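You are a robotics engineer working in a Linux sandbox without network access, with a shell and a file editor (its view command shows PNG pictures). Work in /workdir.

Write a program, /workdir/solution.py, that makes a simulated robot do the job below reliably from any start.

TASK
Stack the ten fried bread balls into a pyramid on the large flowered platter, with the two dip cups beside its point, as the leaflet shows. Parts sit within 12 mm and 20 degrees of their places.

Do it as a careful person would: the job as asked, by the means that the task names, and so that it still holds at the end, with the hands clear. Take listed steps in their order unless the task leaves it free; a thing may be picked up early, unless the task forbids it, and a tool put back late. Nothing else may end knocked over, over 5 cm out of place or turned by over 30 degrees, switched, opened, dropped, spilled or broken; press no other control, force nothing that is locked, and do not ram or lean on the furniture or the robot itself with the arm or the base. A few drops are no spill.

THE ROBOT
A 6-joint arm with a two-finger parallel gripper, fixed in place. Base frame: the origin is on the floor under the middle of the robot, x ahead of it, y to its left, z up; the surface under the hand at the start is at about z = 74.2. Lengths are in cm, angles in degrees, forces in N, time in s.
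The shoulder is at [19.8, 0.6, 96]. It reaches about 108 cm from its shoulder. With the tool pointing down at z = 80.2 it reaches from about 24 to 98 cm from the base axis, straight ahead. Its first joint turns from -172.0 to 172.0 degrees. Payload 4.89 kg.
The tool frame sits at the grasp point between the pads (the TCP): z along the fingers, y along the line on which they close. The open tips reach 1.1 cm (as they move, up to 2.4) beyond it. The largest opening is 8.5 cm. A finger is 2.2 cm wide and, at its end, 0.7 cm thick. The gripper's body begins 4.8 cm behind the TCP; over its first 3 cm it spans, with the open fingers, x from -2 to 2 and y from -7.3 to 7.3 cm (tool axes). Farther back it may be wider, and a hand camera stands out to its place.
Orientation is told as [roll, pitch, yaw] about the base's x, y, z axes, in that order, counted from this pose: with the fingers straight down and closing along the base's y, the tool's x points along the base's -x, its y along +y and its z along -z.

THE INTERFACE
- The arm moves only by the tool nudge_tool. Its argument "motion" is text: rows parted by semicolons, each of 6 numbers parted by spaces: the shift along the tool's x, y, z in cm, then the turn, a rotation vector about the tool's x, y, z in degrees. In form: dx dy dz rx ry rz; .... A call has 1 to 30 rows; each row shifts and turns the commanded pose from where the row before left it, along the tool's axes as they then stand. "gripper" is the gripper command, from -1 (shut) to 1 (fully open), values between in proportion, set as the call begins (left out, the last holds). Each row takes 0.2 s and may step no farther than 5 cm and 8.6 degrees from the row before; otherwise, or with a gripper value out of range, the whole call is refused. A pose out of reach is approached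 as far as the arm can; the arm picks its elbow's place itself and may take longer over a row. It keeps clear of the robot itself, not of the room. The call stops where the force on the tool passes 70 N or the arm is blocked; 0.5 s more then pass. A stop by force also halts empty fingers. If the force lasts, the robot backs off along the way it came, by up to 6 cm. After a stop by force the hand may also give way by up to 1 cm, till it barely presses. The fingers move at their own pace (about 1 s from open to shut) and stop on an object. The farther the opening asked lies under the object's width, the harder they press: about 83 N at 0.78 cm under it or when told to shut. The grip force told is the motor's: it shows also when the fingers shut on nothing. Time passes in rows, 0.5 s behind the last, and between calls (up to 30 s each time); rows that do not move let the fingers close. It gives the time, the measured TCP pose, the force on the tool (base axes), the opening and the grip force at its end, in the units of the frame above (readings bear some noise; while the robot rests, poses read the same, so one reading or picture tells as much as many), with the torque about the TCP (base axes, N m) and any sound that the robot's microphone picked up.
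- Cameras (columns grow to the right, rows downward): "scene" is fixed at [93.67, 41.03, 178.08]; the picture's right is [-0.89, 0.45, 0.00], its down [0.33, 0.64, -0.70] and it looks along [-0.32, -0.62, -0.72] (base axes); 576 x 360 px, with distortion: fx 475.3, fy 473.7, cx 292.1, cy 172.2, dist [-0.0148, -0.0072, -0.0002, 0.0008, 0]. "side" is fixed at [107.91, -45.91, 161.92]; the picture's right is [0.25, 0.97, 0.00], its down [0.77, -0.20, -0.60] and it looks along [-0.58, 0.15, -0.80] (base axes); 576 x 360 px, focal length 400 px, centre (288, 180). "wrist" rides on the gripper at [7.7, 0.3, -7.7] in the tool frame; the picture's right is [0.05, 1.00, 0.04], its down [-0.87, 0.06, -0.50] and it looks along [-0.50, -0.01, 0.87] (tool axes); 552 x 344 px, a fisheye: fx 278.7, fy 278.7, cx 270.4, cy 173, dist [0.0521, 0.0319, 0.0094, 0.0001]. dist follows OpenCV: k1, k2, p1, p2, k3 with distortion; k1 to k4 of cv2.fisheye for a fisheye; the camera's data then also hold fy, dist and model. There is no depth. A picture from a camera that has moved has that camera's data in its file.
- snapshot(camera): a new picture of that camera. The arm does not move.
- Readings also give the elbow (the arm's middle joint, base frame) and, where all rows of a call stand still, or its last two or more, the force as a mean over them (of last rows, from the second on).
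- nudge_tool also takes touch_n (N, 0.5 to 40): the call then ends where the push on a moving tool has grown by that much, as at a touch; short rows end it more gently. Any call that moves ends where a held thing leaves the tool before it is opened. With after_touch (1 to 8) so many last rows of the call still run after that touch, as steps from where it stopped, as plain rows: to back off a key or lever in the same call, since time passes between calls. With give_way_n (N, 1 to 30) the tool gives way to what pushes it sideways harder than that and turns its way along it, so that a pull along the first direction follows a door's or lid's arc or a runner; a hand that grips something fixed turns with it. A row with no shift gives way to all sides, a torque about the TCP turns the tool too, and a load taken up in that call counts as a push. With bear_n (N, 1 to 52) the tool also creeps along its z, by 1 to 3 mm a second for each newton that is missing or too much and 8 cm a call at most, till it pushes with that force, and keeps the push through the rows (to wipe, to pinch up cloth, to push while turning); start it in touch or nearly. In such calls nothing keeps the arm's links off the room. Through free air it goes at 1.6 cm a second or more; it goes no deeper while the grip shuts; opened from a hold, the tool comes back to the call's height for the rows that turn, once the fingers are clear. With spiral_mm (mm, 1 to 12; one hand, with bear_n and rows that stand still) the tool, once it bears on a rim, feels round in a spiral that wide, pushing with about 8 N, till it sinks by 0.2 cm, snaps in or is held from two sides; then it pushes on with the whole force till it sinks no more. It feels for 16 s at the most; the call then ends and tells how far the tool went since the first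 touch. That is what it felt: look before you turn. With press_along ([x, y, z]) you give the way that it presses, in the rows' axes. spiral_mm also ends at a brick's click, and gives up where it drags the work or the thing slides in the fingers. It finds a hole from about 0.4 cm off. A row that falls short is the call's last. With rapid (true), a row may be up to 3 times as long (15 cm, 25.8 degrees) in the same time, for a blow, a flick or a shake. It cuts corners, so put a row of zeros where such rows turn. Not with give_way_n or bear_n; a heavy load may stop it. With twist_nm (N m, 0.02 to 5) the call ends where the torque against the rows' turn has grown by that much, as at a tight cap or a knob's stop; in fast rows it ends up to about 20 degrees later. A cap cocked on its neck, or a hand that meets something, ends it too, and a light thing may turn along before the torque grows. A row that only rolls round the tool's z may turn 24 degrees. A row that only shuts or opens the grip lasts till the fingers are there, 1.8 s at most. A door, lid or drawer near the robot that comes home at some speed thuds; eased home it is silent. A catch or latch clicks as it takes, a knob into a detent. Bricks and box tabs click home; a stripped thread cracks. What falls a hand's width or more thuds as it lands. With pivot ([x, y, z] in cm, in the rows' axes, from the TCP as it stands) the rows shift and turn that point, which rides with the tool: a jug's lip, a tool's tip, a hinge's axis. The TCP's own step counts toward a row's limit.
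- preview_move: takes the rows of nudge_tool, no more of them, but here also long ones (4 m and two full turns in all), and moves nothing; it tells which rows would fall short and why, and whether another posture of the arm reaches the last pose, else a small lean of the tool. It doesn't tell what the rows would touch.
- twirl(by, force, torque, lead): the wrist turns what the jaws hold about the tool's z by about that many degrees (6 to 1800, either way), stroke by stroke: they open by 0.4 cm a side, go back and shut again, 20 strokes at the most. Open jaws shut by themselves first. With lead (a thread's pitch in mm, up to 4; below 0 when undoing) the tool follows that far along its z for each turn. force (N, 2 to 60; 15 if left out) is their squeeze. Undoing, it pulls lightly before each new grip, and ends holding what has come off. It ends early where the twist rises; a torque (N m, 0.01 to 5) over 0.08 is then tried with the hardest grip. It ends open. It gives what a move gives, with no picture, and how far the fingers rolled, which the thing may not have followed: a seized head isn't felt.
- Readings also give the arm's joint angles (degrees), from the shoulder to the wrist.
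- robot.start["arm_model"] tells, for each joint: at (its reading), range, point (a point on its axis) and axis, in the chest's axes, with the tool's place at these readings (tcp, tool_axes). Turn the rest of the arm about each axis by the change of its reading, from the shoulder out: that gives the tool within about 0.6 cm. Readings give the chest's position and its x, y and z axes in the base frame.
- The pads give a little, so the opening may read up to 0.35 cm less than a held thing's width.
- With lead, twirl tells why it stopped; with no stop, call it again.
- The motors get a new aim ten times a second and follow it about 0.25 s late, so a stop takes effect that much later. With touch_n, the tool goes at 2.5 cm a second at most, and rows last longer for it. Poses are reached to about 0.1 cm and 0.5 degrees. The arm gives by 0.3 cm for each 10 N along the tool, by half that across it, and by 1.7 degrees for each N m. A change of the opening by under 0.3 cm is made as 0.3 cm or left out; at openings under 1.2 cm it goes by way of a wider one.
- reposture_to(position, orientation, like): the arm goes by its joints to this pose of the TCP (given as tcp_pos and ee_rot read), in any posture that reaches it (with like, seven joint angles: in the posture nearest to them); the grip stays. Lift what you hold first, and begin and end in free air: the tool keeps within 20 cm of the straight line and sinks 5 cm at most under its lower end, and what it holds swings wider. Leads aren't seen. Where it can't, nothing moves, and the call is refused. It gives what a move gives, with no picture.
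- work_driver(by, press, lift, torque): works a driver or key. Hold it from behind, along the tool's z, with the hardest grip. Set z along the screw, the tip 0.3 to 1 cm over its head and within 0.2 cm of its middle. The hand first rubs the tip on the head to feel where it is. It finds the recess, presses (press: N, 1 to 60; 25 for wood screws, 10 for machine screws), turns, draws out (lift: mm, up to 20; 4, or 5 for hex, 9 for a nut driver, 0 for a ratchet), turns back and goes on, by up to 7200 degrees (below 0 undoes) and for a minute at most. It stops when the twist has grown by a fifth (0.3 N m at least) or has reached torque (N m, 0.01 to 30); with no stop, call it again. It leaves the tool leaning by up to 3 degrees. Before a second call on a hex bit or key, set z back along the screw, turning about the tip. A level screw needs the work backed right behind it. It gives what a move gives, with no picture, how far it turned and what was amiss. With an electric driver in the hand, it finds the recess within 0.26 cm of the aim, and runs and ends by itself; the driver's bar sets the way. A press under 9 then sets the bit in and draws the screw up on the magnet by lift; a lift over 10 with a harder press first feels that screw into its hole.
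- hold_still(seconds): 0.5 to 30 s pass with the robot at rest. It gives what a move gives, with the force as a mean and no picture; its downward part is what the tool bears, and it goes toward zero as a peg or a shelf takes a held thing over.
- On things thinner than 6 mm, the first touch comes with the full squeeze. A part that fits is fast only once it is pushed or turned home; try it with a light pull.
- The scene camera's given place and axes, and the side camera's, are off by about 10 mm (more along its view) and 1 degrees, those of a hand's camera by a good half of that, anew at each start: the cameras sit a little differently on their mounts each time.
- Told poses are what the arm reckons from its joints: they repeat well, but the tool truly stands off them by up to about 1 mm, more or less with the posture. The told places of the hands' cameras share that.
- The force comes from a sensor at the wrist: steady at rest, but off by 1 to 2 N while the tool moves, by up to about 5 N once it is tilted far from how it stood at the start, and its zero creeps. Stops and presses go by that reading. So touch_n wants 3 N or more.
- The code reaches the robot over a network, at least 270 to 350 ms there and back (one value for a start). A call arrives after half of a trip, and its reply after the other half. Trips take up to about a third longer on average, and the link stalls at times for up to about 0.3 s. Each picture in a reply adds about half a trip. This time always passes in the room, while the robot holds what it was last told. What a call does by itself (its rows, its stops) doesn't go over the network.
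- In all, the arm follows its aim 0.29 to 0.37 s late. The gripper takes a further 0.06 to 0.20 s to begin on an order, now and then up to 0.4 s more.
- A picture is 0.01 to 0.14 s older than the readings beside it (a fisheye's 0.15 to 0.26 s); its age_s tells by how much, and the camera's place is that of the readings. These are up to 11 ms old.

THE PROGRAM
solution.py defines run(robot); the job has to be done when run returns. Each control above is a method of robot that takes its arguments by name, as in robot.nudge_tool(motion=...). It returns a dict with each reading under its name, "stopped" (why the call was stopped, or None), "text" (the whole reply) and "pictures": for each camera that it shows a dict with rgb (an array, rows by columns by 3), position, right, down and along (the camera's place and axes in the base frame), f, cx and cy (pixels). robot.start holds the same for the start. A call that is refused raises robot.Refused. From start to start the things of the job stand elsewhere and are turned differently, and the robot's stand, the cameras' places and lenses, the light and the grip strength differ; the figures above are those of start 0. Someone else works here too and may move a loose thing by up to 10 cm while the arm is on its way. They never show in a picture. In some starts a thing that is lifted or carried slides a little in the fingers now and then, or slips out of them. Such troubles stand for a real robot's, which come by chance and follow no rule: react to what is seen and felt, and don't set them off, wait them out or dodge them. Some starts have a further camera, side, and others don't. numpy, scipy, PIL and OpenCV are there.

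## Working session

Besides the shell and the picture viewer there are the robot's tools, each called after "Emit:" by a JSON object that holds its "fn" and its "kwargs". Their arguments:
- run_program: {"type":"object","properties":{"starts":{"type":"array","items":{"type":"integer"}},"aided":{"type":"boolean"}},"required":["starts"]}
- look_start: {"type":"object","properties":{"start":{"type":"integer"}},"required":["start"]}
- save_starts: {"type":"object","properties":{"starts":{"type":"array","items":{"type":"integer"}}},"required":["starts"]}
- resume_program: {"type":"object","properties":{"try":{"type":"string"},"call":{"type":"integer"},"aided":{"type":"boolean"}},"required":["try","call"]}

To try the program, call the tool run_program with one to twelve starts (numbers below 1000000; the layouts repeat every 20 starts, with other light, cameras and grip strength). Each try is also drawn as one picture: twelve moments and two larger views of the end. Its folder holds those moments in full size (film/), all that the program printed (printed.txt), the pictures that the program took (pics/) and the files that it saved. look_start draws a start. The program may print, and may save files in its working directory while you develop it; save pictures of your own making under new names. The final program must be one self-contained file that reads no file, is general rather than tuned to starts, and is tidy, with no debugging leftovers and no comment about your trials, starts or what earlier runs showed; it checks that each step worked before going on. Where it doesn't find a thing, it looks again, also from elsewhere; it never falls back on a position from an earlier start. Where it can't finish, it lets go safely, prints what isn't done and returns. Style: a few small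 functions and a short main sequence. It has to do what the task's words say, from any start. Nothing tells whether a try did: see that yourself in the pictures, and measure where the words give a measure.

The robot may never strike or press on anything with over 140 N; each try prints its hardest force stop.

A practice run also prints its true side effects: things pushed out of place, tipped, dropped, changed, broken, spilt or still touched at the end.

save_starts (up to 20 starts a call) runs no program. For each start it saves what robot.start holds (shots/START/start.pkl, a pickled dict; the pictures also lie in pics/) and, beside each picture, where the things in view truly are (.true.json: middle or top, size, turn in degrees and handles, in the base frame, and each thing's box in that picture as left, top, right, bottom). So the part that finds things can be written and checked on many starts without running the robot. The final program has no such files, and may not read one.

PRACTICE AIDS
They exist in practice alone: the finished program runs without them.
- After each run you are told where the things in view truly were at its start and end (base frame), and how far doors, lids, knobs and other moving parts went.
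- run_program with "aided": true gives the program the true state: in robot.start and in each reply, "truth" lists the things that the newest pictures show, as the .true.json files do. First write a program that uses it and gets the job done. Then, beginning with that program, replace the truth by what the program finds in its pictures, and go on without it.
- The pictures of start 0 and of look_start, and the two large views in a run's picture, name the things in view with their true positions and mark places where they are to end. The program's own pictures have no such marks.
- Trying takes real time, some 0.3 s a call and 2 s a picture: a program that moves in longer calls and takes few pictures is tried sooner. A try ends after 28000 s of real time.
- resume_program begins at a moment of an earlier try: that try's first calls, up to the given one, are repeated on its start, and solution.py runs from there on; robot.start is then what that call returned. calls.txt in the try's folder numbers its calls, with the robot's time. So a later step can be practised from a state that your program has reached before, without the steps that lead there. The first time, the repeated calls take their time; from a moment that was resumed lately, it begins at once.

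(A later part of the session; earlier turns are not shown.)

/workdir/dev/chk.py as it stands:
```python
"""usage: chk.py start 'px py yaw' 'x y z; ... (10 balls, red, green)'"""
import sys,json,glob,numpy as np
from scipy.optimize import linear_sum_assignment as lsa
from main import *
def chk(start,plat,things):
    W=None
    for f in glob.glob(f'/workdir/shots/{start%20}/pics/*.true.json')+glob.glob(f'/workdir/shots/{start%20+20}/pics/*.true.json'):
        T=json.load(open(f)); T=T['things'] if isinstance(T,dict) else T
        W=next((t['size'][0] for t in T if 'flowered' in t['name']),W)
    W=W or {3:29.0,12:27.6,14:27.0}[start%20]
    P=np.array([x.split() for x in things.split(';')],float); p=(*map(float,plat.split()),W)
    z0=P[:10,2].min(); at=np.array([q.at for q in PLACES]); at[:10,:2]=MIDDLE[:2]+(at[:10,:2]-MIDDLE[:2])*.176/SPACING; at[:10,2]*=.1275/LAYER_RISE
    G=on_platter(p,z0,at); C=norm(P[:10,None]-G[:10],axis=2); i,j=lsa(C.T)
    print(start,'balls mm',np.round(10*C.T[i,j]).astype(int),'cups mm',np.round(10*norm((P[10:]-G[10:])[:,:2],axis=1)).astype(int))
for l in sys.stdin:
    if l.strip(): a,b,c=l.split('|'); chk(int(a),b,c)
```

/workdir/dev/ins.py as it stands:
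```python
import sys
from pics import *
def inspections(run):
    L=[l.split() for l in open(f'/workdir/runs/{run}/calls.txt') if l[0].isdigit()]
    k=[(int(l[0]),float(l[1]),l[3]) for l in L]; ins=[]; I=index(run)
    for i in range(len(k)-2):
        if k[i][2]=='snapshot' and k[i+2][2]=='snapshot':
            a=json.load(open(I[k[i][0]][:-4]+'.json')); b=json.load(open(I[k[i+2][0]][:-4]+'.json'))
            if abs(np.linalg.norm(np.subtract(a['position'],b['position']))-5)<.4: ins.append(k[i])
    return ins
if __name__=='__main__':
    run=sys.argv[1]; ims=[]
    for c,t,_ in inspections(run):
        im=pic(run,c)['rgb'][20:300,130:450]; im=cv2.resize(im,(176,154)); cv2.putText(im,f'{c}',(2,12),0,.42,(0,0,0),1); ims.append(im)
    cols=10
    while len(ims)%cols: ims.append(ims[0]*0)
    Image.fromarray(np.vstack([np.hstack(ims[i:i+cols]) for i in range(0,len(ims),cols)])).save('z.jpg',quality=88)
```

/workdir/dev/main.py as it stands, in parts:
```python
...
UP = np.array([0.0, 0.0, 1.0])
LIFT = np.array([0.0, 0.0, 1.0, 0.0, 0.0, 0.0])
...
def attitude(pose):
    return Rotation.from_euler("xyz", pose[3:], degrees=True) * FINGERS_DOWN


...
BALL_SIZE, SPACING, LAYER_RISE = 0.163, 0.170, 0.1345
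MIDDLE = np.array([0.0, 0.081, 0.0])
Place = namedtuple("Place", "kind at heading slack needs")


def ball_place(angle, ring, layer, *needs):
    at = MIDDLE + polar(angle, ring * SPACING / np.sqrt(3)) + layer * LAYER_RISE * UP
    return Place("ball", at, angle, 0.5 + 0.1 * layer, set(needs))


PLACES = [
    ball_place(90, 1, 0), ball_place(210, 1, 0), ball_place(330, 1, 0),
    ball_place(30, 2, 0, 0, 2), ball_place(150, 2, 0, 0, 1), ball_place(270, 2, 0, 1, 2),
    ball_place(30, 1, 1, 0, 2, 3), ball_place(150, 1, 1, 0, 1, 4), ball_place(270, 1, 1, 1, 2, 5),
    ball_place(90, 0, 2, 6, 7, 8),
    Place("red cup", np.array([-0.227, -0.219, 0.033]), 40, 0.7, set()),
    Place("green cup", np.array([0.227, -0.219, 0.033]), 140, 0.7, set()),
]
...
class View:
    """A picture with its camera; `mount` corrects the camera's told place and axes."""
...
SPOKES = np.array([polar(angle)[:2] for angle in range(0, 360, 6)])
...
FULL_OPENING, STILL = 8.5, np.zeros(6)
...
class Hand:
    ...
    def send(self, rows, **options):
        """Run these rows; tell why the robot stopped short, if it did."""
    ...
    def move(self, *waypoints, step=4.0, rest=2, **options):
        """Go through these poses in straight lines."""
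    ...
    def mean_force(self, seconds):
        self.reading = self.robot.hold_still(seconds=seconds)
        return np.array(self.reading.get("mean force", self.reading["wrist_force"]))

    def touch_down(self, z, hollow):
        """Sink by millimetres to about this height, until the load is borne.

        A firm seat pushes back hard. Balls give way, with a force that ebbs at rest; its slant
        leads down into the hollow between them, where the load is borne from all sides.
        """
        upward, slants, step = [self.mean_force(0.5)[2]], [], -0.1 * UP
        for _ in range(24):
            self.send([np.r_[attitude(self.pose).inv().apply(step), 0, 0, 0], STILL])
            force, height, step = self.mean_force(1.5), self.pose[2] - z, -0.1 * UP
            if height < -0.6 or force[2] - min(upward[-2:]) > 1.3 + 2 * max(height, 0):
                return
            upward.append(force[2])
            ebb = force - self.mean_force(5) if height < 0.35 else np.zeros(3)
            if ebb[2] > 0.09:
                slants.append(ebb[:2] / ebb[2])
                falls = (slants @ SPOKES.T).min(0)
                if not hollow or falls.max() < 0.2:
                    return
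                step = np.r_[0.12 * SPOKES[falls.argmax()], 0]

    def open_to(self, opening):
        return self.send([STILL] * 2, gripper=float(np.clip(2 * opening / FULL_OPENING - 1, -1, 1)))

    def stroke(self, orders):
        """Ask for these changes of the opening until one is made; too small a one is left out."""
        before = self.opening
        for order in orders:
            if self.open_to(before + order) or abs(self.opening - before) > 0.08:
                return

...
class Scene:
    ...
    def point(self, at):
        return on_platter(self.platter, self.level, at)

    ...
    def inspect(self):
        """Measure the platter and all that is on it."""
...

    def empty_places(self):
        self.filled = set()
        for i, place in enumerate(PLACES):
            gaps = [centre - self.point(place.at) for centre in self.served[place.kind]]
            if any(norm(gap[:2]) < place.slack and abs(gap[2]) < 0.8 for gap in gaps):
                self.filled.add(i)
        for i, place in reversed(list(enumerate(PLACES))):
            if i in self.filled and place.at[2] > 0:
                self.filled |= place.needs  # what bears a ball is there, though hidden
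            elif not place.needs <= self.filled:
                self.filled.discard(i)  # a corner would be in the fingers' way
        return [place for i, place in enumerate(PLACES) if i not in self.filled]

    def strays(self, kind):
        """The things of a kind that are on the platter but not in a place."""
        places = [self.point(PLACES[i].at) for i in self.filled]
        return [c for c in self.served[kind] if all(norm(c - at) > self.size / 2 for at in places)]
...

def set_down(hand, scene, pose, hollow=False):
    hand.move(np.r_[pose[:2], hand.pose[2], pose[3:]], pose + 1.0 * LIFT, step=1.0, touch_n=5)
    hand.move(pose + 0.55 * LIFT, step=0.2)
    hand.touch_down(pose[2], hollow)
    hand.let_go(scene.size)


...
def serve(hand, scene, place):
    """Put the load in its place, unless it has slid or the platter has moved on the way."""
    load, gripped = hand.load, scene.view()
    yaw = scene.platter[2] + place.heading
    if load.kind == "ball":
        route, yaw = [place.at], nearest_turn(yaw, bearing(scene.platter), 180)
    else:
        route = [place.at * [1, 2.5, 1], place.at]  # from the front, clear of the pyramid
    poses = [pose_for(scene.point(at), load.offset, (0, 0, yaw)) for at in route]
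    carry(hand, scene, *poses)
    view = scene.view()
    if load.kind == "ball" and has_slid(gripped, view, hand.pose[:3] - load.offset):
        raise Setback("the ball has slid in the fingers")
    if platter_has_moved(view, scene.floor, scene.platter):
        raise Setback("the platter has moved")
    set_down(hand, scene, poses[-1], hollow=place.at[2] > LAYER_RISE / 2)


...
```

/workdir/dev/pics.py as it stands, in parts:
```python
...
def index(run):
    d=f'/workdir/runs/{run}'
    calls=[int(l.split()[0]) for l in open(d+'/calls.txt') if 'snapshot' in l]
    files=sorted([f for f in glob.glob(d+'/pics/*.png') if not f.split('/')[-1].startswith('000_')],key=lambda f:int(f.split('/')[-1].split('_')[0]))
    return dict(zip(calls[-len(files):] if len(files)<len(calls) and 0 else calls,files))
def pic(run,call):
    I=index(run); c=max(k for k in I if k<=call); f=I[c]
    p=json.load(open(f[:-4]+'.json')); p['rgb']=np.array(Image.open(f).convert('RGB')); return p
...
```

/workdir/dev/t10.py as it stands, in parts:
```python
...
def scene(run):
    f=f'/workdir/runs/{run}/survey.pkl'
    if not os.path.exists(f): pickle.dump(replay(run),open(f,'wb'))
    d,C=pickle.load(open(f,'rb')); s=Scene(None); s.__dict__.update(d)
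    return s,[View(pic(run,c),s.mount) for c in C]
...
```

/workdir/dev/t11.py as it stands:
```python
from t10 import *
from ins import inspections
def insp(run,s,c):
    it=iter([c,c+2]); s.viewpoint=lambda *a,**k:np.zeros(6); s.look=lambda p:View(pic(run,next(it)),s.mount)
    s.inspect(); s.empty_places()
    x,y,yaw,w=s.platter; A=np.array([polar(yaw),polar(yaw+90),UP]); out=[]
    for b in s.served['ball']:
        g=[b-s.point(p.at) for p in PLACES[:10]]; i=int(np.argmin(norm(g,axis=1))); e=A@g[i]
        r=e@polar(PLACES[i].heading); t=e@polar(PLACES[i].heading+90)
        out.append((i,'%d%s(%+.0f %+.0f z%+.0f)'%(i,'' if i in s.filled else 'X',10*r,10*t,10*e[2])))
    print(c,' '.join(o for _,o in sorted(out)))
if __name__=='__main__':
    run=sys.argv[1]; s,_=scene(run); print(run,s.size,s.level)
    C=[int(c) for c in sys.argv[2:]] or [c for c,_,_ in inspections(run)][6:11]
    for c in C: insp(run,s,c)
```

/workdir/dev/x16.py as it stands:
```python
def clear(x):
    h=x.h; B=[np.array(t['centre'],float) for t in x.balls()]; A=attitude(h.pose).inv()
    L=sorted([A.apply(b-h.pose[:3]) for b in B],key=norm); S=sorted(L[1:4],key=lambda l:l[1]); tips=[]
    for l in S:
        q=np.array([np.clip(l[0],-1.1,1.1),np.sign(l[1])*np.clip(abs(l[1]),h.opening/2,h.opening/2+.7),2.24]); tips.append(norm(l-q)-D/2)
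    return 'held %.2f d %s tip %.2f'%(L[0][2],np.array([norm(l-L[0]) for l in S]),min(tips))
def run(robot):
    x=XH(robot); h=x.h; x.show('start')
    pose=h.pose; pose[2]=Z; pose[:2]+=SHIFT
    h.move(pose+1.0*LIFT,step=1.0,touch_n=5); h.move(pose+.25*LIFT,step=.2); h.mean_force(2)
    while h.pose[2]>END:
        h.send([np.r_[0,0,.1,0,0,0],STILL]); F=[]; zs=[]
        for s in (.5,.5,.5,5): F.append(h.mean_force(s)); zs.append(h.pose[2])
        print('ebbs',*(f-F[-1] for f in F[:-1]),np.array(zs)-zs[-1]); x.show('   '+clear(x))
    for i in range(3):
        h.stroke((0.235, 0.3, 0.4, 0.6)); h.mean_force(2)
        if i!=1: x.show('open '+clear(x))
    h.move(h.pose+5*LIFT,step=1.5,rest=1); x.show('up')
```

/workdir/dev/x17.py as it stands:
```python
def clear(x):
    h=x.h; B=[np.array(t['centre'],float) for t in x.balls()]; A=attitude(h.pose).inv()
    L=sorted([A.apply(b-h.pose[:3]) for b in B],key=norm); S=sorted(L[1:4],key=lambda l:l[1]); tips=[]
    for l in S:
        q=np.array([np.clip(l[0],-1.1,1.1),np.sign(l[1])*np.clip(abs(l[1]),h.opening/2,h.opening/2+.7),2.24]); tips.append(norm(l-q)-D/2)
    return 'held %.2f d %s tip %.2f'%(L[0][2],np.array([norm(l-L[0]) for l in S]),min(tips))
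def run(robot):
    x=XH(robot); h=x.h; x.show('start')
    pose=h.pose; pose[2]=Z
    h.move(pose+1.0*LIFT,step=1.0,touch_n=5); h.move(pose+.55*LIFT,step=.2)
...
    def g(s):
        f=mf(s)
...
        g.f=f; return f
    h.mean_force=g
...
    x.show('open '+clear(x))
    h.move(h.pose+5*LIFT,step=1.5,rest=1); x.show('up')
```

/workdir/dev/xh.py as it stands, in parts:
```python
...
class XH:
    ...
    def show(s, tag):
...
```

Emit:
{"fn": "resume_program", "kwargs": {"try": "070_start144", "call": 466, "aided": true}}

```text
start 144: the program ran to its end; ended at 1084 s after 66 calls; force stops 0; side effects: none; picture: runs/073_start144/film.png
truly, at the start (base frame, cm): fried bread ball middle [37.9, -44.2, 76.3], turned 83.0 degrees; fried bread ball middle [70.4, 12.8, 76.3], turned -130.0 degrees; fried bread ball middle [46.5, -43.0, 76.3], turned 60.0 degrees; fried bread ball middle [79.1, 14.5, 76.3], turned 69.0 degrees; fried bread ball middle [47.3, -36.8, 76.3], turned 38.0 degrees; fried bread ball middle [76.3, 22.8, 76.3], turned 50.0 degrees; fried bread ball middle [41.5, -32.0, 76.3], turned 140.0 degrees; fried bread ball middle [69.4, 21.2, 76.3], turned -136.0 degrees; fried bread ball middle [35.1, -38.1, 76.3], turned 108.0 degrees; fried bread ball middle [64.9, 15.8, 76.3], turned -93.0 degrees; tomato sauce cup middle [51.3, 11.0, 75.3], turned -134.0 degrees; mint chutney cup middle [27.1, -27.2, 75.3], turned -121.0 degrees; steel draining plate middle [43.2, -39.7, 74.4], turned 41.0 degrees
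truly, at the end (base frame, cm): fried bread ball middle [55.8, -14.0, 76.4], turned 113.0 degrees; fried bread ball middle [58.1, -16.0, 79.9], turned 140.0 degrees; fried bread ball middle [64.5, -11.1, 76.4], turned 90.0 degrees; fried bread ball middle [58.7, -13.1, 83.5], turned 40.0 degrees; fried bread ball middle [57.6, -19.1, 76.4], turned -11.0 degrees; fried bread ball middle [56.3, -11.0, 80.0], turned 20.0 degrees; fried bread ball middle [61.6, -12.1, 80.0], turned -105.0 degrees; fried bread ball middle [59.3, -10.2, 76.4], turned 25.0 degrees; fried bread ball middle [54.1, -9.0, 76.4], turned -134.0 degrees; tomato sauce cup middle [51.3, 11.0, 75.3], turned -134.0 degrees; mint chutney cup middle [27.1, -27.2, 75.3], turned -121.0 degrees; large flowered platter middle [57.0, -11.6, 74.6], turned -131.0 degrees; platter leaflet middle [84.3, -26.5, 87.9], turned -124.0 degrees; steel draining plate middle [43.2, -39.7, 74.4], turned 41.0 degrees; steel draining plate middle [72.0, 18.2, 74.4], turned 50.0 degrees
   r 5.76 a 149 z 76.40 tilt 0;   r 6.01 a 30 z 76.40 tilt 0;   r 5.68 a 269 z 76.40 tilt 0;   r 3.06 a 328 z 76.40 tilt 0;   r 3.11 a 91 z 76.40 tilt 0;   r 2.86 a 209 z 76.40 tilt 0;   r 2.97 a 29 z 79.90 tilt 5;   r 2.92 a 271 z 80.10 tilt 1;   r 2.92 a 149 z 80.10 tilt 5;   r 0.10 a 235 z 85.90 tilt 1;[4.6, 4.6, 4.5] [  57.   -11.6 -131.    28.2]
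start z 87.22 w 4.29 F [ 0.43  0.75 -0.72] 0/0/0 0/0/0 0/0/0 0/0/0 0/0/0 0/0/0 0/0/5 0/0/1 0/0/5 0/0/1
ebbs [ 0.05 -0.02 -0.04] [ 0.02 -0.04  0.  ] [0.   0.   0.02] [0. 0. 0. 0.]
   held 1.37 d [5.19 4.86 5.  ] tip 0.86 z 85.47 w 4.29 F [-0.07  0.31 -0.22] 0/0/0 0/0/0 0/0/0 0/0/0 0/0/0 0/0/0 0/0/5 0/0/1 0/0/5 6/-180/1
ebbs [-0.01 -0.04  0.14] [-0.05 -0.02  0.15] [-0.07 -0.01  0.09] [0. 0. 0. 0.]
   held 1.34 d [5.1  4.78 4.93] tip 0.73 z 85.34 w 4.29 F [-0.11  0.4  -0.83] 0/0/0 0/0/0 0/0/0 0/0/0 0/0/0 0/0/0 0/0/5 0/0/1 0/0/5 6/-190/1
ebbs [0.05 0.01 0.2 ] [ 0.03 -0.01  0.08] [0.02 0.   0.02] [0. 0. 0. 0.]
   held 1.32 d [5.02 4.7  4.85] tip 0.62 z 85.22 w 4.29 F [-0.19  0.09 -1.03] 0/0/0 0/0/0 7/0/0 0/0/0 0/0/0 0/0/0 0/0/5 0/0/1 0/0/5 6/-200/1
ebbs [ 0.11 -0.04  0.11] [0.05 0.   0.05] [0.01 0.04 0.05] [0.01 0.   0.   0.  ]
   held 1.30 d [4.95 4.66 4.77] tip 0.49 z 85.10 w 4.29 F [-0.37 -0.33 -0.52] 0/0/0 0/0/0 22/0/0 0/0/0 0/0/0 0/0/0 0/0/5 7/0/3 0/0/5 6/-210/1
ebbs [0.03 0.05 0.04] [-0.01  0.05  0.03] [0.04 0.04 0.  ] [0. 0. 0. 0.]
   held 1.30 d [4.95 4.66 4.77] tip 0.49 z 85.10 w 4.29 F [-0.35 -0.4  -0.62] 0/0/0 0/0/0 22/0/0 0/0/0 0/0/0 0/0/0 0/0/5 7/0/3 0/0/5 6/-210/1
ebbs [-0.01 -0.05  0.27] [ 0.01 -0.02  0.19] [0.01 0.02 0.14] [0.01 0.   0.   0.  ]
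   held 1.30 d [4.87 4.71 4.69] tip 0.40 z 85.00 w 4.29 F [ 0.01 -0.67 -0.57] 0/0/0 0/0/0 36/0/0 0/0/0 0/0/0 0/0/0 0/0/5 14/-10/3 0/0/4 6/-220/1
ebbs [ 0.01 -0.07  0.28] [ 0.03 -0.06  0.2 ] [ 0.02 -0.02  0.15] [0.01 0.01 0.01 0.  ]
   held 1.37 d [4.71 4.64 4.62] tip 0.37 z 84.87 w 4.29 F [ 0.11 -0.41 -0.69] 13/0/0 0/0/0 50/0/0 0/0/0 0/0/0 0/0/0 0/0/5 28/-10/4 0/-10/4 6/-240/1
open held 1.36 d [4.66 4.73 4.65] tip 0.36 z 84.86 w 4.55 F [ 0.06 -0.56 -0.34] 35/0/0 10/0/0 50/0/0 0/0/0 0/0/0 10/0/0 0/0/5 28/-10/4 13/-10/3 -8/-240/2
open held 1.36 d [4.66 4.73 4.65] tip 0.36 z 84.86 w 5.15 F [ 0.19 -0.37 -0.24] 35/0/0 10/0/0 50/0/0 0/0/0 0/0/0 10/0/0 0/0/5 28/-10/4 13/-10/3 -8/-240/2
up z 89.88 w 5.15 F [ 0.3 -0.5 -1.2] 35/0/0 10/0/0 50/0/0 0/0/0 0/0/0 10/0/0 0/0/5 28/-10/4 13/-10/3 -8/-240/2
```

```bash
cd /workdir/dev && cmp main.py main_v8.py
python3 - <<'E'
s=open('x16.py').read()
s=s[:s.index('def run')]+'''def run(robot):
    x=XH(robot); h=x.h; x.show('start')
    pose=h.pose; pose[2]=Z
    h.move(pose+1.0*LIFT,step=1.0,touch_n=5); h.move(pose+.55*LIFT,step=.2)
    mf=h.mean_force; A=attitude(pose).inv()
    def g(s):
        f=mf(s)
        if s>2: x.show('ebb %s at %s '%(A.apply(g.f-f),A.apply((h.pose-pose)[:3]))+clear(x))
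        g.f=f; return f
    h.mean_force=g
    h.touch_down(Z,True); x.show('down '+clear(x))
    for i in range(3): h.stroke((0.235, 0.3, 0.4, 0.6))
    x.show('open '+clear(x))
    h.move(h.pose+5*LIFT,step=1.5,rest=1); x.show('up')
'''
open('x17.py','w').write(s)
print(77.104+.1345*4.5119/.163+1.3)
E
(cat main.py xh.py x17.py; echo "Z,D=82.127,4.4") > ../solution.py
```

```text
82.12700950920245
```

Emit:
{"fn": "resume_program", "kwargs": {"try": "071_start162", "call": 353, "aided": true}}

```text
start 162: the program ran to its end; ended at 781 s after 30 calls; force stops 0; side effects: none; picture: runs/074_start162/film.png
truly, at the start (base frame, cm): fried bread ball middle [15.0, -61.5, 77.1], turned 31.0 degrees; fried bread ball middle [70.4, -31.6, 77.1], turned 20.0 degrees; fried bread ball middle [27.0, -62.6, 77.1], turned -23.0 degrees; fried bread ball middle [77.6, -29.4, 77.1], turned -161.0 degrees; fried bread ball middle [30.0, -56.1, 77.1], turned -36.0 degrees; fried bread ball middle [75.4, -22.6, 77.1], turned 15.0 degrees; fried bread ball middle [23.0, -52.0, 77.1], turned 141.0 degrees; fried bread ball middle [69.1, -17.8, 77.1], turned 176.0 degrees; fried bread ball middle [17.6, -54.5, 77.1], turned -150.0 degrees; fried bread ball middle [65.8, -26.6, 77.1], turned 101.0 degrees; tomato sauce cup middle [56.4, -15.9, 76.1], turned 178.0 degrees; mint chutney cup middle [20.3, -35.0, 76.1], turned 37.0 degrees; large flowered platter middle [45.6, -42.0, 75.5], turned -150.0 degrees; platter leaflet middle [70.0, -61.4, 88.8], turned -151.0 degrees; steel draining plate middle [21.7, -57.6, 75.2], turned 31.0 degrees; steel draining plate middle [71.6, -25.4, 75.2], turned 41.0 degrees
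truly, at the end (base frame, cm): fried bread ball middle [44.0, -48.6, 77.2], turned -42.0 degrees; fried bread ball middle [49.5, -43.9, 80.8], turned 67.0 degrees; fried bread ball middle [45.4, -46.3, 80.7], turned -97.0 degrees; fried bread ball middle [77.6, -29.4, 77.1], turned -161.0 degrees; fried bread ball middle [44.0, -43.9, 77.2], turned 24.0 degrees; fried bread ball middle [75.4, -22.6, 77.1], turned 15.0 degrees; fried bread ball middle [48.2, -46.3, 77.2], turned 98.0 degrees; fried bread ball middle [52.1, -43.9, 77.2], turned -139.0 degrees; fried bread ball middle [48.0, -41.5, 77.2], turned 137.0 degrees; fried bread ball middle [44.0, -39.2, 77.2], turned 89.0 degrees; tomato sauce cup middle [56.4, -15.9, 76.1], turned 178.0 degrees; mint chutney cup middle [20.3, -35.0, 76.1], turned 37.0 degrees; large flowered platter middle [45.6, -42.0, 75.5], turned -150.0 degrees; platter leaflet middle [70.0, -61.4, 88.8], turned -151.0 degrees; steel draining plate middle [71.6, -25.4, 75.2], turned 41.0 degrees; steel draining plate middle [21.8, -57.6, 75.2], turned 31.0 degrees
   r 5.42 a 30 z 77.20 tilt 0;   r 5.30 a 150 z 77.20 tilt 0;   r 5.42 a 270 z 77.20 tilt 0;   r 2.70 a 330 z 77.20 tilt 0;   r 2.75 a 93 z 77.20 tilt 0;   r 2.64 a 210 z 77.20 tilt 0;   r 2.73 a 32 z 80.70 tilt 1;   r 2.60 a 150 z 86.00 tilt 1;[4.4, 4.4, 4.3] [  45.6  -42.  -150.    27.1]
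start z 87.49 w 4.04 F [ 1.51  0.59 -0.49] 0/0/0 0/0/0 0/0/0 0/0/0 0/0/0 0/0/0 0/0/1 0/0/1
ebb [-0.01  0.01  0.02] at [-0.04 -0.08 -0.27] held 1.50 d [4.67 4.52 4.52] tip 0.71 z 82.40 w 4.04 F [1.17 0.24 0.06] 0/0/0 0/0/0 0/0/0 0/0/0 0/0/0 0/0/0 0/0/1 -
ebb [0.07 0.01 0.01] at [-0.05 -0.06 -0.16] held 1.49 d [4.67 4.44 4.44] tip 0.67 z 82.29 w 4.00 F [1.62 0.34 0.28] 0/0/0 0/0/0 0/0/0 0/0/0 0/0/0 0/0/0 0/0/1 -
down held 1.40 d [4.67 4.44 4.5 ] tip 0.58 z 82.20 w 4.04 F [1.52 0.43 1.76] 0/0/0 10/0/0 0/0/0 0/0/0 8/0/0 0/0/0 0/0/1 -
open held 1.38 d [4.52 4.75 4.44] tip 0.56 z 82.18 w 4.88 F [ 0.96 -0.21  0.87] 0/0/0 10/0/0 0/0/0 0/0/0 8/0/0 9/0/0 0/0/1 -
up z 87.18 w 4.88 F [1.4 0.4 0.6] 0/0/0 10/0/0 0/0/0 0/0/0 8/0/0 9/0/0 0/0/1 -
```

```bash
cd /workdir/dev && cmp main.py main_v8.py && python3 - <<'E'
s=open('main.py').read()
def rep(a,b):
    global s
    assert s.count(a)==1,a
    s=s.replace(a,b)
rep('''MIDDLE = np.array([0.0, 0.081, 0.0])
Place = namedtuple("Place", "kind at heading slack needs")
''','''MIDDLE = np.array([0.0, 0.081, 0.0])
TOLERANCE = 1.2  # in cm; a place's slack is less, as the stack spreads under what follows
Place = namedtuple("Place", "kind at layer heading slack needs")
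''')
rep('''Place("ball", at, angle, 0.5 + 0.1 * layer, set(needs))''','''Place("ball", at, layer, angle, (0.5, 0.6, 0.9)[layer], set(needs))''')
rep('''0.033]), 40, 0.7''','''0.033]), 0, 40, 0.7''')
rep('''0.033]), 140, 0.7''','''0.033]), 0, 140, 0.7''')
a=s.index('    def touch_down'); b=s.index('    def open_to')
s=s[:a]+'''    def touch_down(self, z, layer):
        """Sink by millimetres to about this height, until the load is borne.

        A firm seat pushes back hard. Balls give way, with a force that ebbs at rest; its slant
        leads down into the hollow between them. The top ball is bedded in a little beyond the
        first touch, as even a slight fall can bring the stack down.
        """
        upward, touches, slants = [self.mean_force(0.5)[2]], [], []
        step, deepest = -0.1 * UP, -0.6
        for _ in range(24):
            self.send([np.r_[attitude(self.pose).inv().apply(step), 0, 0, 0], STILL])
            force, height, step = self.mean_force(1.5), self.pose[2] - z, -0.1 * UP
            if force[2] - min(upward[-2:]) > 1.3 + 2 * max(height, 0):
                return
            upward.append(force[2])
            ebb = force - self.mean_force(5) if height < 0.35 else np.zeros(3)
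            if ebb[2] > 0.09:
                touches.append(height)
                slants.append(ebb[:2] / ebb[2])
                falls = (slants @ SPOKES.T).min(0)
                if layer and falls.max() > 0.2:
                    step = np.r_[0.12 * SPOKES[falls.argmax()], 0]
                else:
                    deepest = max(deepest, touches[0] - (0, 0, 0.25)[layer])
            if height <= deepest:
                return

'''+s[b:]
a=s.index('    def empty_places'); b=s.index('        return [place for i, place in enumerate(PLACES) if i not')
s=s[:a]+'''    def empty_places(self):
        self.filled, pushed_off = set(), set()
        for i, place in enumerate(PLACES):
            for centre in self.served[place.kind]:
                gap = centre - self.point(place.at)
                if norm(gap[:2]) < place.slack and abs(gap[2]) < place.slack + 0.3:
                    self.filled.add(i)
                elif norm(gap[:2]) > TOLERANCE and norm(gap) < self.size / 2:
                    pushed_off.add(i)
        for i, place in reversed(list(enumerate(PLACES))):
            if i in self.filled and place.layer:
                self.filled |= place.needs - pushed_off  # what bears a ball is there, though hidden
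        for i, place in enumerate(PLACES):
            if not place.needs <= self.filled:
                self.filled.discard(i)  # it would be in the fingers' way
'''+s[b:]
rep('def set_down(hand, scene, pose, hollow=False):','def set_down(hand, scene, pose, layer=0):')
rep('hand.touch_down(pose[2], hollow)','hand.touch_down(pose[2], layer)')
rep('poses[-1], hollow=place.at[2] > LAYER_RISE / 2)','poses[-1], place.layer)')
open('main.py','w').write(s)
E
awk 'length>100' main.py; grep -n hollow main.py; cp main.py ../solution.py; nproc
cat > t12.py <<'E'
"""replay late inspections of clean runs with the present main.py: filled count and worst gap"""
from t10 import *
from ins import inspections
for run in sys.argv[1:]:
    try:
        s,_=scene(run); out=[]
        for c,_,_ in inspections(run)[-6:]:
            it=iter([c,c+2]); s.viewpoint=lambda *a,**k:np.zeros(6); s.look=lambda p:View(pic(run,next(it)),s.mount)
            s.inspect(); s.empty_places()
            w=max(norm(min((b-s.point(p.at) for p in PLACES[:10]),key=norm)[:2]) for b in s.served['ball'])
            out.append('%d/%.0f'%(len(s.filled),10*w))
        print(run,*out,flush=True)
    except Exception as e: print(run,'replay failed',repr(e),flush=True)
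E
python3 t11.py 071_start162 528 1579 2851
timeout 520 sh -c "ls ../runs | grep -E '^(071|058|070)_' | grep -v 162 | OMP_NUM_THREADS=1 xargs -P $(nproc) -n 3 python3 t12.py"
```

```text
449:        leads down into the hollow between them. The top ball is bedded in a little beyond the
2
071_start162 4.511915167423454 77.10435775659994
528 4(+5 -2 z+0) 5(+7 +2 z-2) 6(+5 +0 z-4) 7(+5 -1 z-6) 8(+4 +3 z-5) 9(-0 +0 z-9)
1579 5(+10 -2 z-1) 6(+2 +2 z-4) 7(+2 +2 z-3) 8(+7 -2 z-5) 9(-7 -3 z-8)
2851 0(+9 +3 z+2) 2(+1 -3 z+2) 3(+11 -5 z+2) 4(+3 +3 z+1) 5(+2 +1 z+2) 6(+2 +4 z-7) 7(-3 +2 z-8) 8(+3 +0 z-2)
058_start123 7/2 8/3 9/3 10/6 11/6 12/6
058_start120 7/4 8/2 9/1 10/3 11/2 12/3
058_start121 7/2 8/3 9/1 10/3 11/3 12/5
058_start124 7/3 8/2 9/2 10/3 11/3 12/3
058_start122 7/3 8/2 9/3 10/3 11/3 12/3
058_start125 7/4 8/2 9/3 10/2 11/2 12/2
058_start126 8/2 9/1 9/1 10/2 11/4 12/3
058_start129 8/3 9/1 9/1 10/3 11/2 12/3
058_start127 7/2 8/4 9/3 10/3 11/3 12/4
058_start130 7/2 8/3 9/2 10/4 11/4 12/6
058_start128 8/4 9/3 9/3 10/2 11/2 12/3
058_start131 8/1 9/2 9/2 10/3 11/2 12/3
070_start144 7/2 8/3 9/4 10/5 11/5 12/5
071_start152 7/1 8/2 9/1 10/5 11/2 12/3
071_start154 8/3 9/3 9/2 10/2 11/3 12/3
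071_start153 7/3 8/3 9/3 10/2 11/3 12/4
071_start157 8/2 9/2 9/1 10/3 11/4 12/4
071_start155 9/2 9/2 10/3 10/5 11/3 12/4
071_start158 8/2 9/2 10/3 10/2 11/3 12/3
071_start156 7/3 8/2 9/2 10/2 11/3 12/3
071_start159 8/2 9/2 9/3 10/4 11/2 12/4
071_start160 7/4 8/3 9/1 10/5 11/3 12/3
071_start161 7/1 8/2 9/2 10/4 11/3 12/3
071_start163 7/2 8/2 9/2 10/5 11/4 12/4
```

```bash
cd /workdir && cat dev/main.py dev/wrap.py > solution.py && python3 -c "import solution" && cat dev/lg.sh dev/sum.sh
```

```text
#!/bin/bash
sed -E 's/; the commanded pos.*//; s/mount.*//; s/platter \[.*//; s/ +/ /g; s/look (ball|red cup|green cup) shift.*//; s/^ last.*//; s/pose \[.*\] r/r/' /workdir/runs/$1/log.txt | tr '\n' ' ' | sed -E 's/ +/ /g; s/INSPECT call/\nI/g' | sed -n "$2"
#!/bin/bash
for d in /workdir/runs/$1_start*; do f=$d/log.txt; echo "== $(basename $d) $(tail -2 $f | cut -c1-50| tr '\n' ' ')"; grep -oE "(Looking again|Trouble|SOUND|Traceback).*" $f | cut -c1-80 | sed 's/Looking again//' | tr '\n' ';'; python3 - $f <<'Q'
import re,sys
t=open(sys.argv[1]).read()
print(' filled',*re.findall(r'filled (\d+)',t))
print('   F',*['%s%s'%(a,'/'+b if float(b)>float(a)+2 else '') for a,b in re.findall(r'F ([\d.]+) max ([\d.]+)',t)],'sq',*re.findall(r'sq ([\d.-]+)',t)[-1:],'!',t.count('!'))
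L=[tuple(map(float,x)) for x in re.findall(r'last ([\d.]+)/([\d.]+)',t)]
print('   last max %.2f min share %.2f'%(max(a for a,b in L),min(b for a,b in L)),'down',*re.findall(r'(-?[\d.]+):\S+ side',t))
Q
done
```

Emit:
{"fn": "run_program", "kwargs": {"starts": [44,49,144,162]}}

```text
start 44: the program ran to its end; ended at 1479 s after 667 calls; force stops 0; side effects: none; picture: runs/075_start44/film.png
truly, at the start (base frame, cm): fried bread ball middle [37.9, -44.2, 76.3], turned 83.0 degrees; fried bread ball middle [70.4, 12.8, 76.3], turned -130.0 degrees; fried bread ball middle [46.5, -43.0, 76.3], turned 60.0 degrees; fried bread ball middle [79.1, 14.5, 76.3], turned 69.0 degrees; fried bread ball middle [47.3, -36.8, 76.3], turned 38.0 degrees; fried bread ball middle [76.3, 22.8, 76.3], turned 50.0 degrees; fried bread ball middle [41.5, -32.0, 76.3], turned 140.0 degrees; fried bread ball middle [69.4, 21.2, 76.3], turned -136.0 degrees; fried bread ball middle [35.1, -38.1, 76.3], turned 108.0 degrees; fried bread ball middle [64.9, 15.8, 76.3], turned -93.0 degrees; tomato sauce cup middle [51.3, 11.0, 75.3], turned -134.0 degrees; mint chutney cup middle [27.1, -27.2, 75.3], turned -121.0 degrees; steel draining plate middle [72.0, 18.2, 74.4], turned 50.0 degrees
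truly, at the end (base frame, cm): fried bread ball middle [56.0, -14.1, 76.4], turned 112.0 degrees; fried bread ball middle [58.2, -16.1, 80.0], turned 140.0 degrees; fried bread ball middle [64.7, -11.2, 76.4], turned 92.0 degrees; fried bread ball middle [59.0, -13.2, 83.5], turned 43.0 degrees; fried bread ball middle [57.7, -19.0, 76.4], turned -9.0 degrees; fried bread ball middle [56.5, -11.3, 80.0], turned 20.0 degrees; fried bread ball middle [61.0, -15.0, 76.4], turned 110.0 degrees; fried bread ball middle [61.6, -12.0, 79.9], turned -106.0 degrees; fried bread ball middle [59.2, -10.1, 76.4], turned 24.0 degrees; fried bread ball middle [54.3, -9.3, 76.4], turned -131.0 degrees; tomato sauce cup middle [56.6, -2.7, 75.8], turned 147.0 degrees; mint chutney cup middle [48.1, -12.3, 75.8], turned -95.0 degrees; large flowered platter middle [57.0, -11.6, 74.6], turned -131.0 degrees; platter leaflet middle [84.3, -26.5, 87.9], turned -124.0 degrees; steel draining plate middle [43.2, -39.7, 74.4], turned 41.0 degrees

start 49: the program ran to its end; ended at 1461 s after 667 calls; force stops 0; side effects: none; picture: runs/075_start49/film.png
truly, at the start (base frame, cm): fried bread ball middle [32.8, -66.7, 77.2], turned 2.0 degrees; fried bread ball middle [83.5, -25.1, 77.2], turned -39.0 degrees; fried bread ball middle [43.4, -68.1, 77.2], turned -111.0 degrees; fried bread ball middle [93.4, -21.0, 77.2], turned -20.0 degrees; fried bread ball middle [41.5, -59.4, 77.2], turned 117.0 degrees; fried bread ball middle [90.5, -13.7, 77.2], turned -57.0 degrees; fried bread ball middle [38.1, -54.7, 77.2], turned -96.0 degrees; fried bread ball middle [84.5, -13.6, 77.2], turned 162.0 degrees; fried bread ball middle [28.6, -60.9, 77.2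], turned -143.0 degrees; fried bread ball middle [77.3, -17.7, 77.2], turned 58.0 degrees; tomato sauce cup middle [30.8, -37.0, 76.1], turned 106.0 degrees; mint chutney cup middle [72.8, -9.3, 76.1], turned 141.0 degrees; steel draining plate middle [86.4, -18.9, 75.4], turned 32.0 degrees
truly, at the end (base frame, cm): fried bread ball middle [56.1, -44.6, 77.3], turned -89.0 degrees; fried bread ball middle [62.4, -39.8, 80.5], turned -7.0 degrees; fried bread ball middle [56.8, -34.1, 77.3], turned -145.0 degrees; fried bread ball middle [59.3, -39.6, 83.7], turned -44.0 degrees; fried bread ball middle [56.5, -39.6, 77.3], turned 148.0 degrees; fried bread ball middle [58.1, -37.0, 80.4], turned -90.0 degrees; fried bread ball middle [61.0, -42.5, 77.3], turned -123.0 degrees; fried bread ball middle [58.0, -42.2, 80.4], turned 69.0 degrees; fried bread ball middle [61.2, -37.1, 77.3], turned 126.0 degrees; fried bread ball middle [65.4, -40.2, 77.3], turned 88.0 degrees; tomato sauce cup middle [61.4, -30.0, 76.6], turned 27.0 degrees; mint chutney cup middle [50.5, -35.2, 76.6], turned 162.0 degrees; large flowered platter middle [58.5, -37.8, 75.5], turned -155.0 degrees; platter leaflet middle [84.4, -53.3, 87.1], turned -154.0 degrees; steel draining plate middle [36.8, -62.1, 75.4], turned 35.0 degrees

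start 144: the program ran to its end; ended at 3332 s after 1503 calls; force stops 0; side effects: none; picture: runs/075_start144/film.png
truly, at the start (base frame, cm): fried bread ball middle [37.9, -44.2, 76.3], turned 83.0 degrees; fried bread ball middle [70.4, 12.8, 76.3], turned -130.0 degrees; fried bread ball middle [46.5, -43.0, 76.3], turned 60.0 degrees; fried bread ball middle [79.1, 14.5, 76.3], turned 69.0 degrees; fried bread ball middle [47.3, -36.8, 76.3], turned 38.0 degrees; fried bread ball middle [76.3, 22.8, 76.3], turned 50.0 degrees; fried bread ball middle [41.5, -32.0, 76.3], turned 140.0 degrees; fried bread ball middle [69.4, 21.2, 76.3], turned -136.0 degrees; fried bread ball middle [35.1, -38.1, 76.3], turned 108.0 degrees; fried bread ball middle [64.9, 15.8, 76.3], turned -93.0 degrees; tomato sauce cup middle [51.3, 11.0, 75.3], turned -134.0 degrees; mint chutney cup middle [27.1, -27.2, 75.3], turned -121.0 degrees; steel draining plate middle [43.2, -39.7, 74.4], turned 41.0 degrees
truly, at the end (base frame, cm): fried bread ball middle [56.0, -14.1, 76.4], turned 114.0 degrees; fried bread ball middle [64.4, -11.2, 76.4], turned 148.0 degrees; fried bread ball middle [58.3, -16.1, 79.9], turned -4.0 degrees; fried bread ball middle [58.6, -13.2, 83.4], turned 29.0 degrees; fried bread ball middle [57.7, -19.0, 76.4], turned -69.0 degrees; fried bread ball middle [61.5, -12.1, 80.0], turned 76.0 degrees; fried bread ball middle [59.3, -10.1, 76.4], turned -9.0 degrees; fried bread ball middle [56.4, -11.1, 80.0], turned -118.0 degrees; fried bread ball middle [61.2, -15.1, 76.4], turned 4.0 degrees; fried bread ball middle [54.2, -9.0, 76.4], turned -146.0 degrees; tomato sauce cup middle [56.6, -2.6, 75.8], turned 147.0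 degrees; mint chutney cup middle [48.1, -12.4, 75.8], turned -98.0 degrees; large flowered platter middle [57.0, -11.6, 74.6], turned -131.0 degrees; platter leaflet middle [84.3, -26.5, 87.9], turned -124.0 degrees; steel draining plate middle [43.2, -39.7, 74.4], turned 41.0 degrees

start 162: the program ran to its end; ended at 1272 s after 590 calls; force stops 0; side effects: none; picture: runs/075_start162/film.png
truly, at the start (base frame, cm): fried bread ball middle [15.0, -61.5, 77.1], turned 31.0 degrees; fried bread ball middle [70.4, -31.6, 77.1], turned 20.0 degrees; fried bread ball middle [27.0, -62.6, 77.1], turned -23.0 degrees; fried bread ball middle [77.6, -29.4, 77.1], turned -161.0 degrees; fried bread ball middle [30.0, -56.1, 77.1], turned -36.0 degrees; fried bread ball middle [75.4, -22.6, 77.1], turned 15.0 degrees; fried bread ball middle [23.0, -52.0, 77.1], turned 141.0 degrees; fried bread ball middle [69.1, -17.8, 77.1], turned 176.0 degrees; fried bread ball middle [17.6, -54.5, 77.1], turned -150.0 degrees; fried bread ball middle [65.8, -26.6, 77.1], turned 101.0 degrees; tomato sauce cup middle [56.4, -15.9, 76.1], turned 178.0 degrees; mint chutney cup middle [20.3, -35.0, 76.1], turned 37.0 degrees; large flowered platter middle [45.6, -42.0, 75.5], turned -150.0 degrees; platter leaflet middle [70.0, -61.4, 88.8], turned -151.0 degrees; steel draining plate middle [21.7, -57.6, 75.2], turned 31.0 degrees; steel draining plate middle [71.6, -25.4, 75.2], turned 41.0 degrees
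truly, at the end (base frame, cm): fried bread ball middle [43.7, -49.1, 77.2], turned -38.0 degrees; fried bread ball middle [49.7, -43.8, 80.5], turned 60.0 degrees; fried bread ball middle [45.2, -46.5, 80.5], turned -96.0 degrees; fried bread ball middle [46.7, -44.0, 84.0], turned -175.0 degrees; fried bread ball middle [43.8, -43.9, 77.2], turned 23.0 degrees; fried bread ball middle [45.5, -41.4, 80.5], turned 2.0 degrees; fried bread ball middle [48.2, -46.4, 77.2], turned 98.0 degrees; fried bread ball middle [43.7, -38.9, 77.2], turned 162.0 degrees; fried bread ball middle [48.5, -41.1, 77.2], turned 137.0 degrees; fried bread ball middle [52.7, -43.8, 77.2], turned 148.0 degrees; tomato sauce cup middle [47.9, -33.7, 76.6], turned 115.0 degrees; mint chutney cup middle [37.4, -40.0, 76.6], turned 70.0 degrees; large flowered platter middle [45.6, -42.0, 75.5], turned -150.0 degrees; platter leaflet middle [70.0, -61.4, 88.8], turned -151.0 degrees; steel draining plate middle [21.7, -57.6, 75.2], turned 31.0 degrees; steel draining plate middle [71.6, -25.5, 75.2], turned 41.0 degrees
```

```bash
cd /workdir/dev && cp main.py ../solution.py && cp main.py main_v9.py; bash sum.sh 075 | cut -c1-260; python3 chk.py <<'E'
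44|57.0 -11.6 -131|56.0 -14.1 76.4;58.2 -16.1 80.0;64.7 -11.2 76.4;59.0 -13.2 83.5;57.7 -19.0 76.4;56.5 -11.3 80.0;61.0 -15.0 76.4;61.6 -12.0 79.9;59.2 -10.1 76.4;54.3 -9.3 76.4;56.6 -2.7 0;48.1 -12.3 0
49|58.5 -37.8 -155|56.1 -44.6 77.3;62.4 -39.8 80.5;56.8 -34.1 77.3;59.3 -39.6 83.7;56.5 -39.6 77.3;58.1 -37.0 80.4;61.0 -42.5 77.3;58.0 -42.2 80.4;61.2 -37.1 77.3;65.4 -40.2 77.3;61.4 -30.0 0;50.5 -35.2 0
144|57.0 -11.6 -131|56.0 -14.1 76.4;64.4 -11.2 76.4;58.3 -16.1 79.9;58.6 -13.2 83.4;57.7 -19.0 76.4;61.5 -12.1 80.0;59.3 -10.1 76.4;56.4 -11.1 80.0;61.2 -15.1 76.4;54.2 -9.0 76.4;56.6 -2.6 0;48.1 -12.4 0
162|45.6 -42.0 -150|43.7 -49.1 77.2;49.7 -43.8 80.5;45.2 -46.5 80.5;46.7 -44.0 84.0;43.8 -43.9 77.2;45.5 -41.4 80.5;48.2 -46.4 77.2;43.7 -38.9 77.2;48.5 -41.1 77.2;52.7 -43.8 77.2;47.9 -33.7 0;37.4 -40.0 0
E
for s in 44 49 144 162; do echo "-- $s"; bash lg.sh 075_start$s '/filled 9 /p' | cut -c1-520; done
```

```text
== 075_start144 The pyramid and both cups are in place. END calls 1503 cpu 32 
 filled 0 1 2 3 4 5 6 7 8 9 0 0 0 0 0 0 0 0 0 0 1 2 3 4 5 6 7 8 9 10 11 12
   F 3.0 2.3 2.2 2.7 2.6 3.1 3.0 2.6 2.4 2.1 2.4 3.0 2.4 2.9 2.5 1.9 2.2 3.0 2.5 3.1/6.9 2.2 2.7 2.8 2.4 2.4 2.9 2.0 2.8 2.0 23.5 22.8 sq ! 5
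   last max 0.21 min share 0.92 down 0.19 0.10 0.13 0.17 0.18 0.12 0.06 -0.22 0.11 -0.12 0.09 0.17 -0.27 -0.01 -0.11 0.26 -0.12 0.16 -0.00 -0.14 0.12 0.19 0.15 0.07 0.16 0.07 -0.04 -0.03 -0.62 0.07 0.10
== 075_start162 The pyramid and both cups are in place. END calls 590 cpu 20 
 filled 0 1 2 3 4 5 6 7 8 9 10 11 12
   F 3.1 4.2 3.5 3.3 3.1 3.4 2.6 3.9 3.2 4.7 35.6/38.7 34.2 sq ! 1
   last max 0.21 min share 0.95 down 0.14 0.19 0.12 0.14 0.20 0.18 -0.05 0.06 0.09 -0.32 0.10 0.15
== 075_start44 The pyramid and both cups are in place. END calls 667 cpu 22 
: the ball has slid in the fingers; filled 0 1 2 3 4 5 6 7 7 8 9 10 11 12
   F 2.6 4.1 3.4 2.7 3.7 2.6 2.2 3.0 2.7 2.6 3.2 31.0 27.6 sq ! 1
   last max 0.21 min share 0.90 down -0.00 0.15 0.15 0.16 0.21 0.15 -0.01 0.41 -0.04 -0.03 -0.41 0.10 0.05
== 075_start49 The pyramid and both cups are in place. END calls 667 cpu 28 
 filled 0 1 2 3 4 5 6 7 8 9 9 10 11 12
   F 2.2 2.0 2.3 2.6 2.6 3.4 3.0 3.4 3.8 3.6 3.6 28.2 26.6/40.6 sq ! 0
   last max 0.22 min share 0.68 down 0.10 0.08 0.03 0.15 0.13 0.60 -0.14 0.05 -0.13 0.06 -0.55 0.04 0.12
44 balls mm [1 2 1 3 6 1 2 3 1 3] cups mm [1 1]
49 balls mm [6 5 2 5 6 8 4 4 4 4] cups mm [1 2]
144 balls mm [3 2 1 3 3 4 2 1 2 2] cups mm [1 0]
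162 balls mm [2 6 1 5 5 3 3 3 3 1] cups mm [1 1]
-- 44
I 516 t 1118 filled 9 strays [] off - - - - - 0 1 2 2 grip 0.38 0.12 -0.17 -0.41 F 3.2 max 3.6 r 74.6 down call 574 -0.00:0.2(0.20,0.07@-27) -0.25:1.2(0.29,0.11@-10) -0.37:0.8(0.27,0.10@-11) -0.41:0.2(0.17,0.06@121) side 0.36 gf 2.9 open -0.12 0.19 0.48 peak 1.1 
-- 49
I 465 t 1002 filled 9 strays [] off - - - 4 2 2 2 2 2 grip 0.39 0.10 -0.26 -0.46 F 3.6 max 4.0 r 89.6 down call 502 0.06:2.5 side 0.03 gf 4.0 open -0.17 0.10 0.42 peak 1.0 
I 511 t 1101 filled 9 strays [] off - - - 2 - 3 2 2 2 grip 0.39 0.10 -0.26 -0.46 F 3.6 max 3.9 r 85.5 down call 571 -0.30:-0.1(0.25,0.08@83) -0.30:-0.3(0.19,0.11@158) -0.32:-0.7(0.09,0.03@-18) -0.46:0.2(0.16,0.11@-68) -0.55:0.1(0.19,0.10@96) side 0.22 gf 3.1 open -0.17 0.10 0.39 0.69 peak 1.3 
-- 144
I 469 t 1020 filled 9 strays [] off - - - - 5 3 1 3 2 grip 0.47 0.18 -0.09 -0.32 F 2.1 max 2.6 r 74.5 down call 511 -0.12:1.0 side 0.02 gf 2.4 open -0.06 0.24 0.54 peak 0.2 
I 1345 t 2964 filled 9 strays [] off - - - - - 2 0 1 2 grip 0.44 0.44 0.44 0.44 0.11 -0.12 -0.39 F 2.0 max 2.3 r 74.2 down call 1411 -0.43:0.8(0.25,0.09@-139) -0.57:0.5(0.27,0.07@-45) -0.62:-0.2(0.12,0.03@108) side 0.23 gf 2.1 open -0.09 0.18 0.51 peak 0.8 
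-- 162
I 446 t 943 filled 9 strays [] off - - - - - 2 0 0 1 grip 0.41 0.09 -0.23 -0.47 F 4.7 max 5.0 r 77.4 down call 501 0.00:0.1(0.21,0.12@-59) -0.15:0.4(0.26,0.09@-139) -0.24:-0.6(0.11,0.04@166) -0.32:-0.1(0.43,0.08@173) side 0.12 gf 3.5 open -0.19 0.09 0.41 peak 1.3 
```

```bash
cd /workdir/dev && python3 - <<'E'
s=open('main.py').read()
def rep(a,b):
    global s
    assert s.count(a)==1,a
    s=s.replace(a,b)
rep('''        upward, touches, slants = [self''','''        firm, bedding = (2.2, 0.25) if layer == 2 else (1.3, 0.0)
        upward, touches, slants = [self''')
rep('> 1.3 + 2 * max(height, 0)','> firm + 2 * max(height, 0)')
rep('touches[0] - (0, 0, 0.25)[layer])','touches[0] - bedding)')
open('main.py','w').write(s)
E
cp main.py ../solution.py && cp main.py main_v10.py && awk 'length>100' main.py && sed -n '/def touch_down/,/def open_to/p' main.py && python3 - <<'E'
from main import *
class R:
    z=.55
    def rd(s,f): return dict(tcp_pos=[0,0,s.z],ee_rot=[0,0,0],stopped=None,wrist_force=[0,0,f])
    def nudge_tool(s,motion): s.z-=float(motion.split()[2]); return s.rd(0)
    def hold_still(s,seconds): return s.rd(.2*(s.z<0 and seconds<2))
for layer in range(3):
    h=Hand.__new__(Hand); h.robot=R(); h.touch_down(0,layer); print(layer,round(h.robot.z,2))
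E
```

```text
    def touch_down(self, z, layer):
        """Sink by millimetres to about this height, until the load is borne.

        A firm seat pushes back hard. Balls give way, with a force that ebbs at rest; its slant
        leads down into the hollow between them. The top ball is bedded in a little beyond the
        first touch, as even a slight fall can bring the stack down.
        """
        firm, bedding = (2.2, 0.25) if layer == 2 else (1.3, 0.0)
        upward, touches, slants = [self.mean_force(0.5)[2]], [], []
        step, deepest = -0.1 * UP, -0.6
        for _ in range(24):
            self.send([np.r_[attitude(self.pose).inv().apply(step), 0, 0, 0], STILL])
            force, height, step = self.mean_force(1.5), self.pose[2] - z, -0.1 * UP
            if force[2] - min(upward[-2:]) > firm + 2 * max(height, 0):
                return
            upward.append(force[2])
            ebb = force - self.mean_force(5) if height < 0.35 else np.zeros(3)
            if ebb[2] > 0.09:
                touches.append(height)
                slants.append(ebb[:2] / ebb[2])
                falls = (slants @ SPOKES.T).min(0)
                if layer and falls.max() > 0.2:
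                    step = np.r_[0.12 * SPOKES[falls.argmax()], 0]
                else:
                    deepest = max(deepest, touches[0] - bedding)
            if height <= deepest:
                return

    def open_to(self, opening):
0 -0.05
1 -0.05
2 -0.35
```

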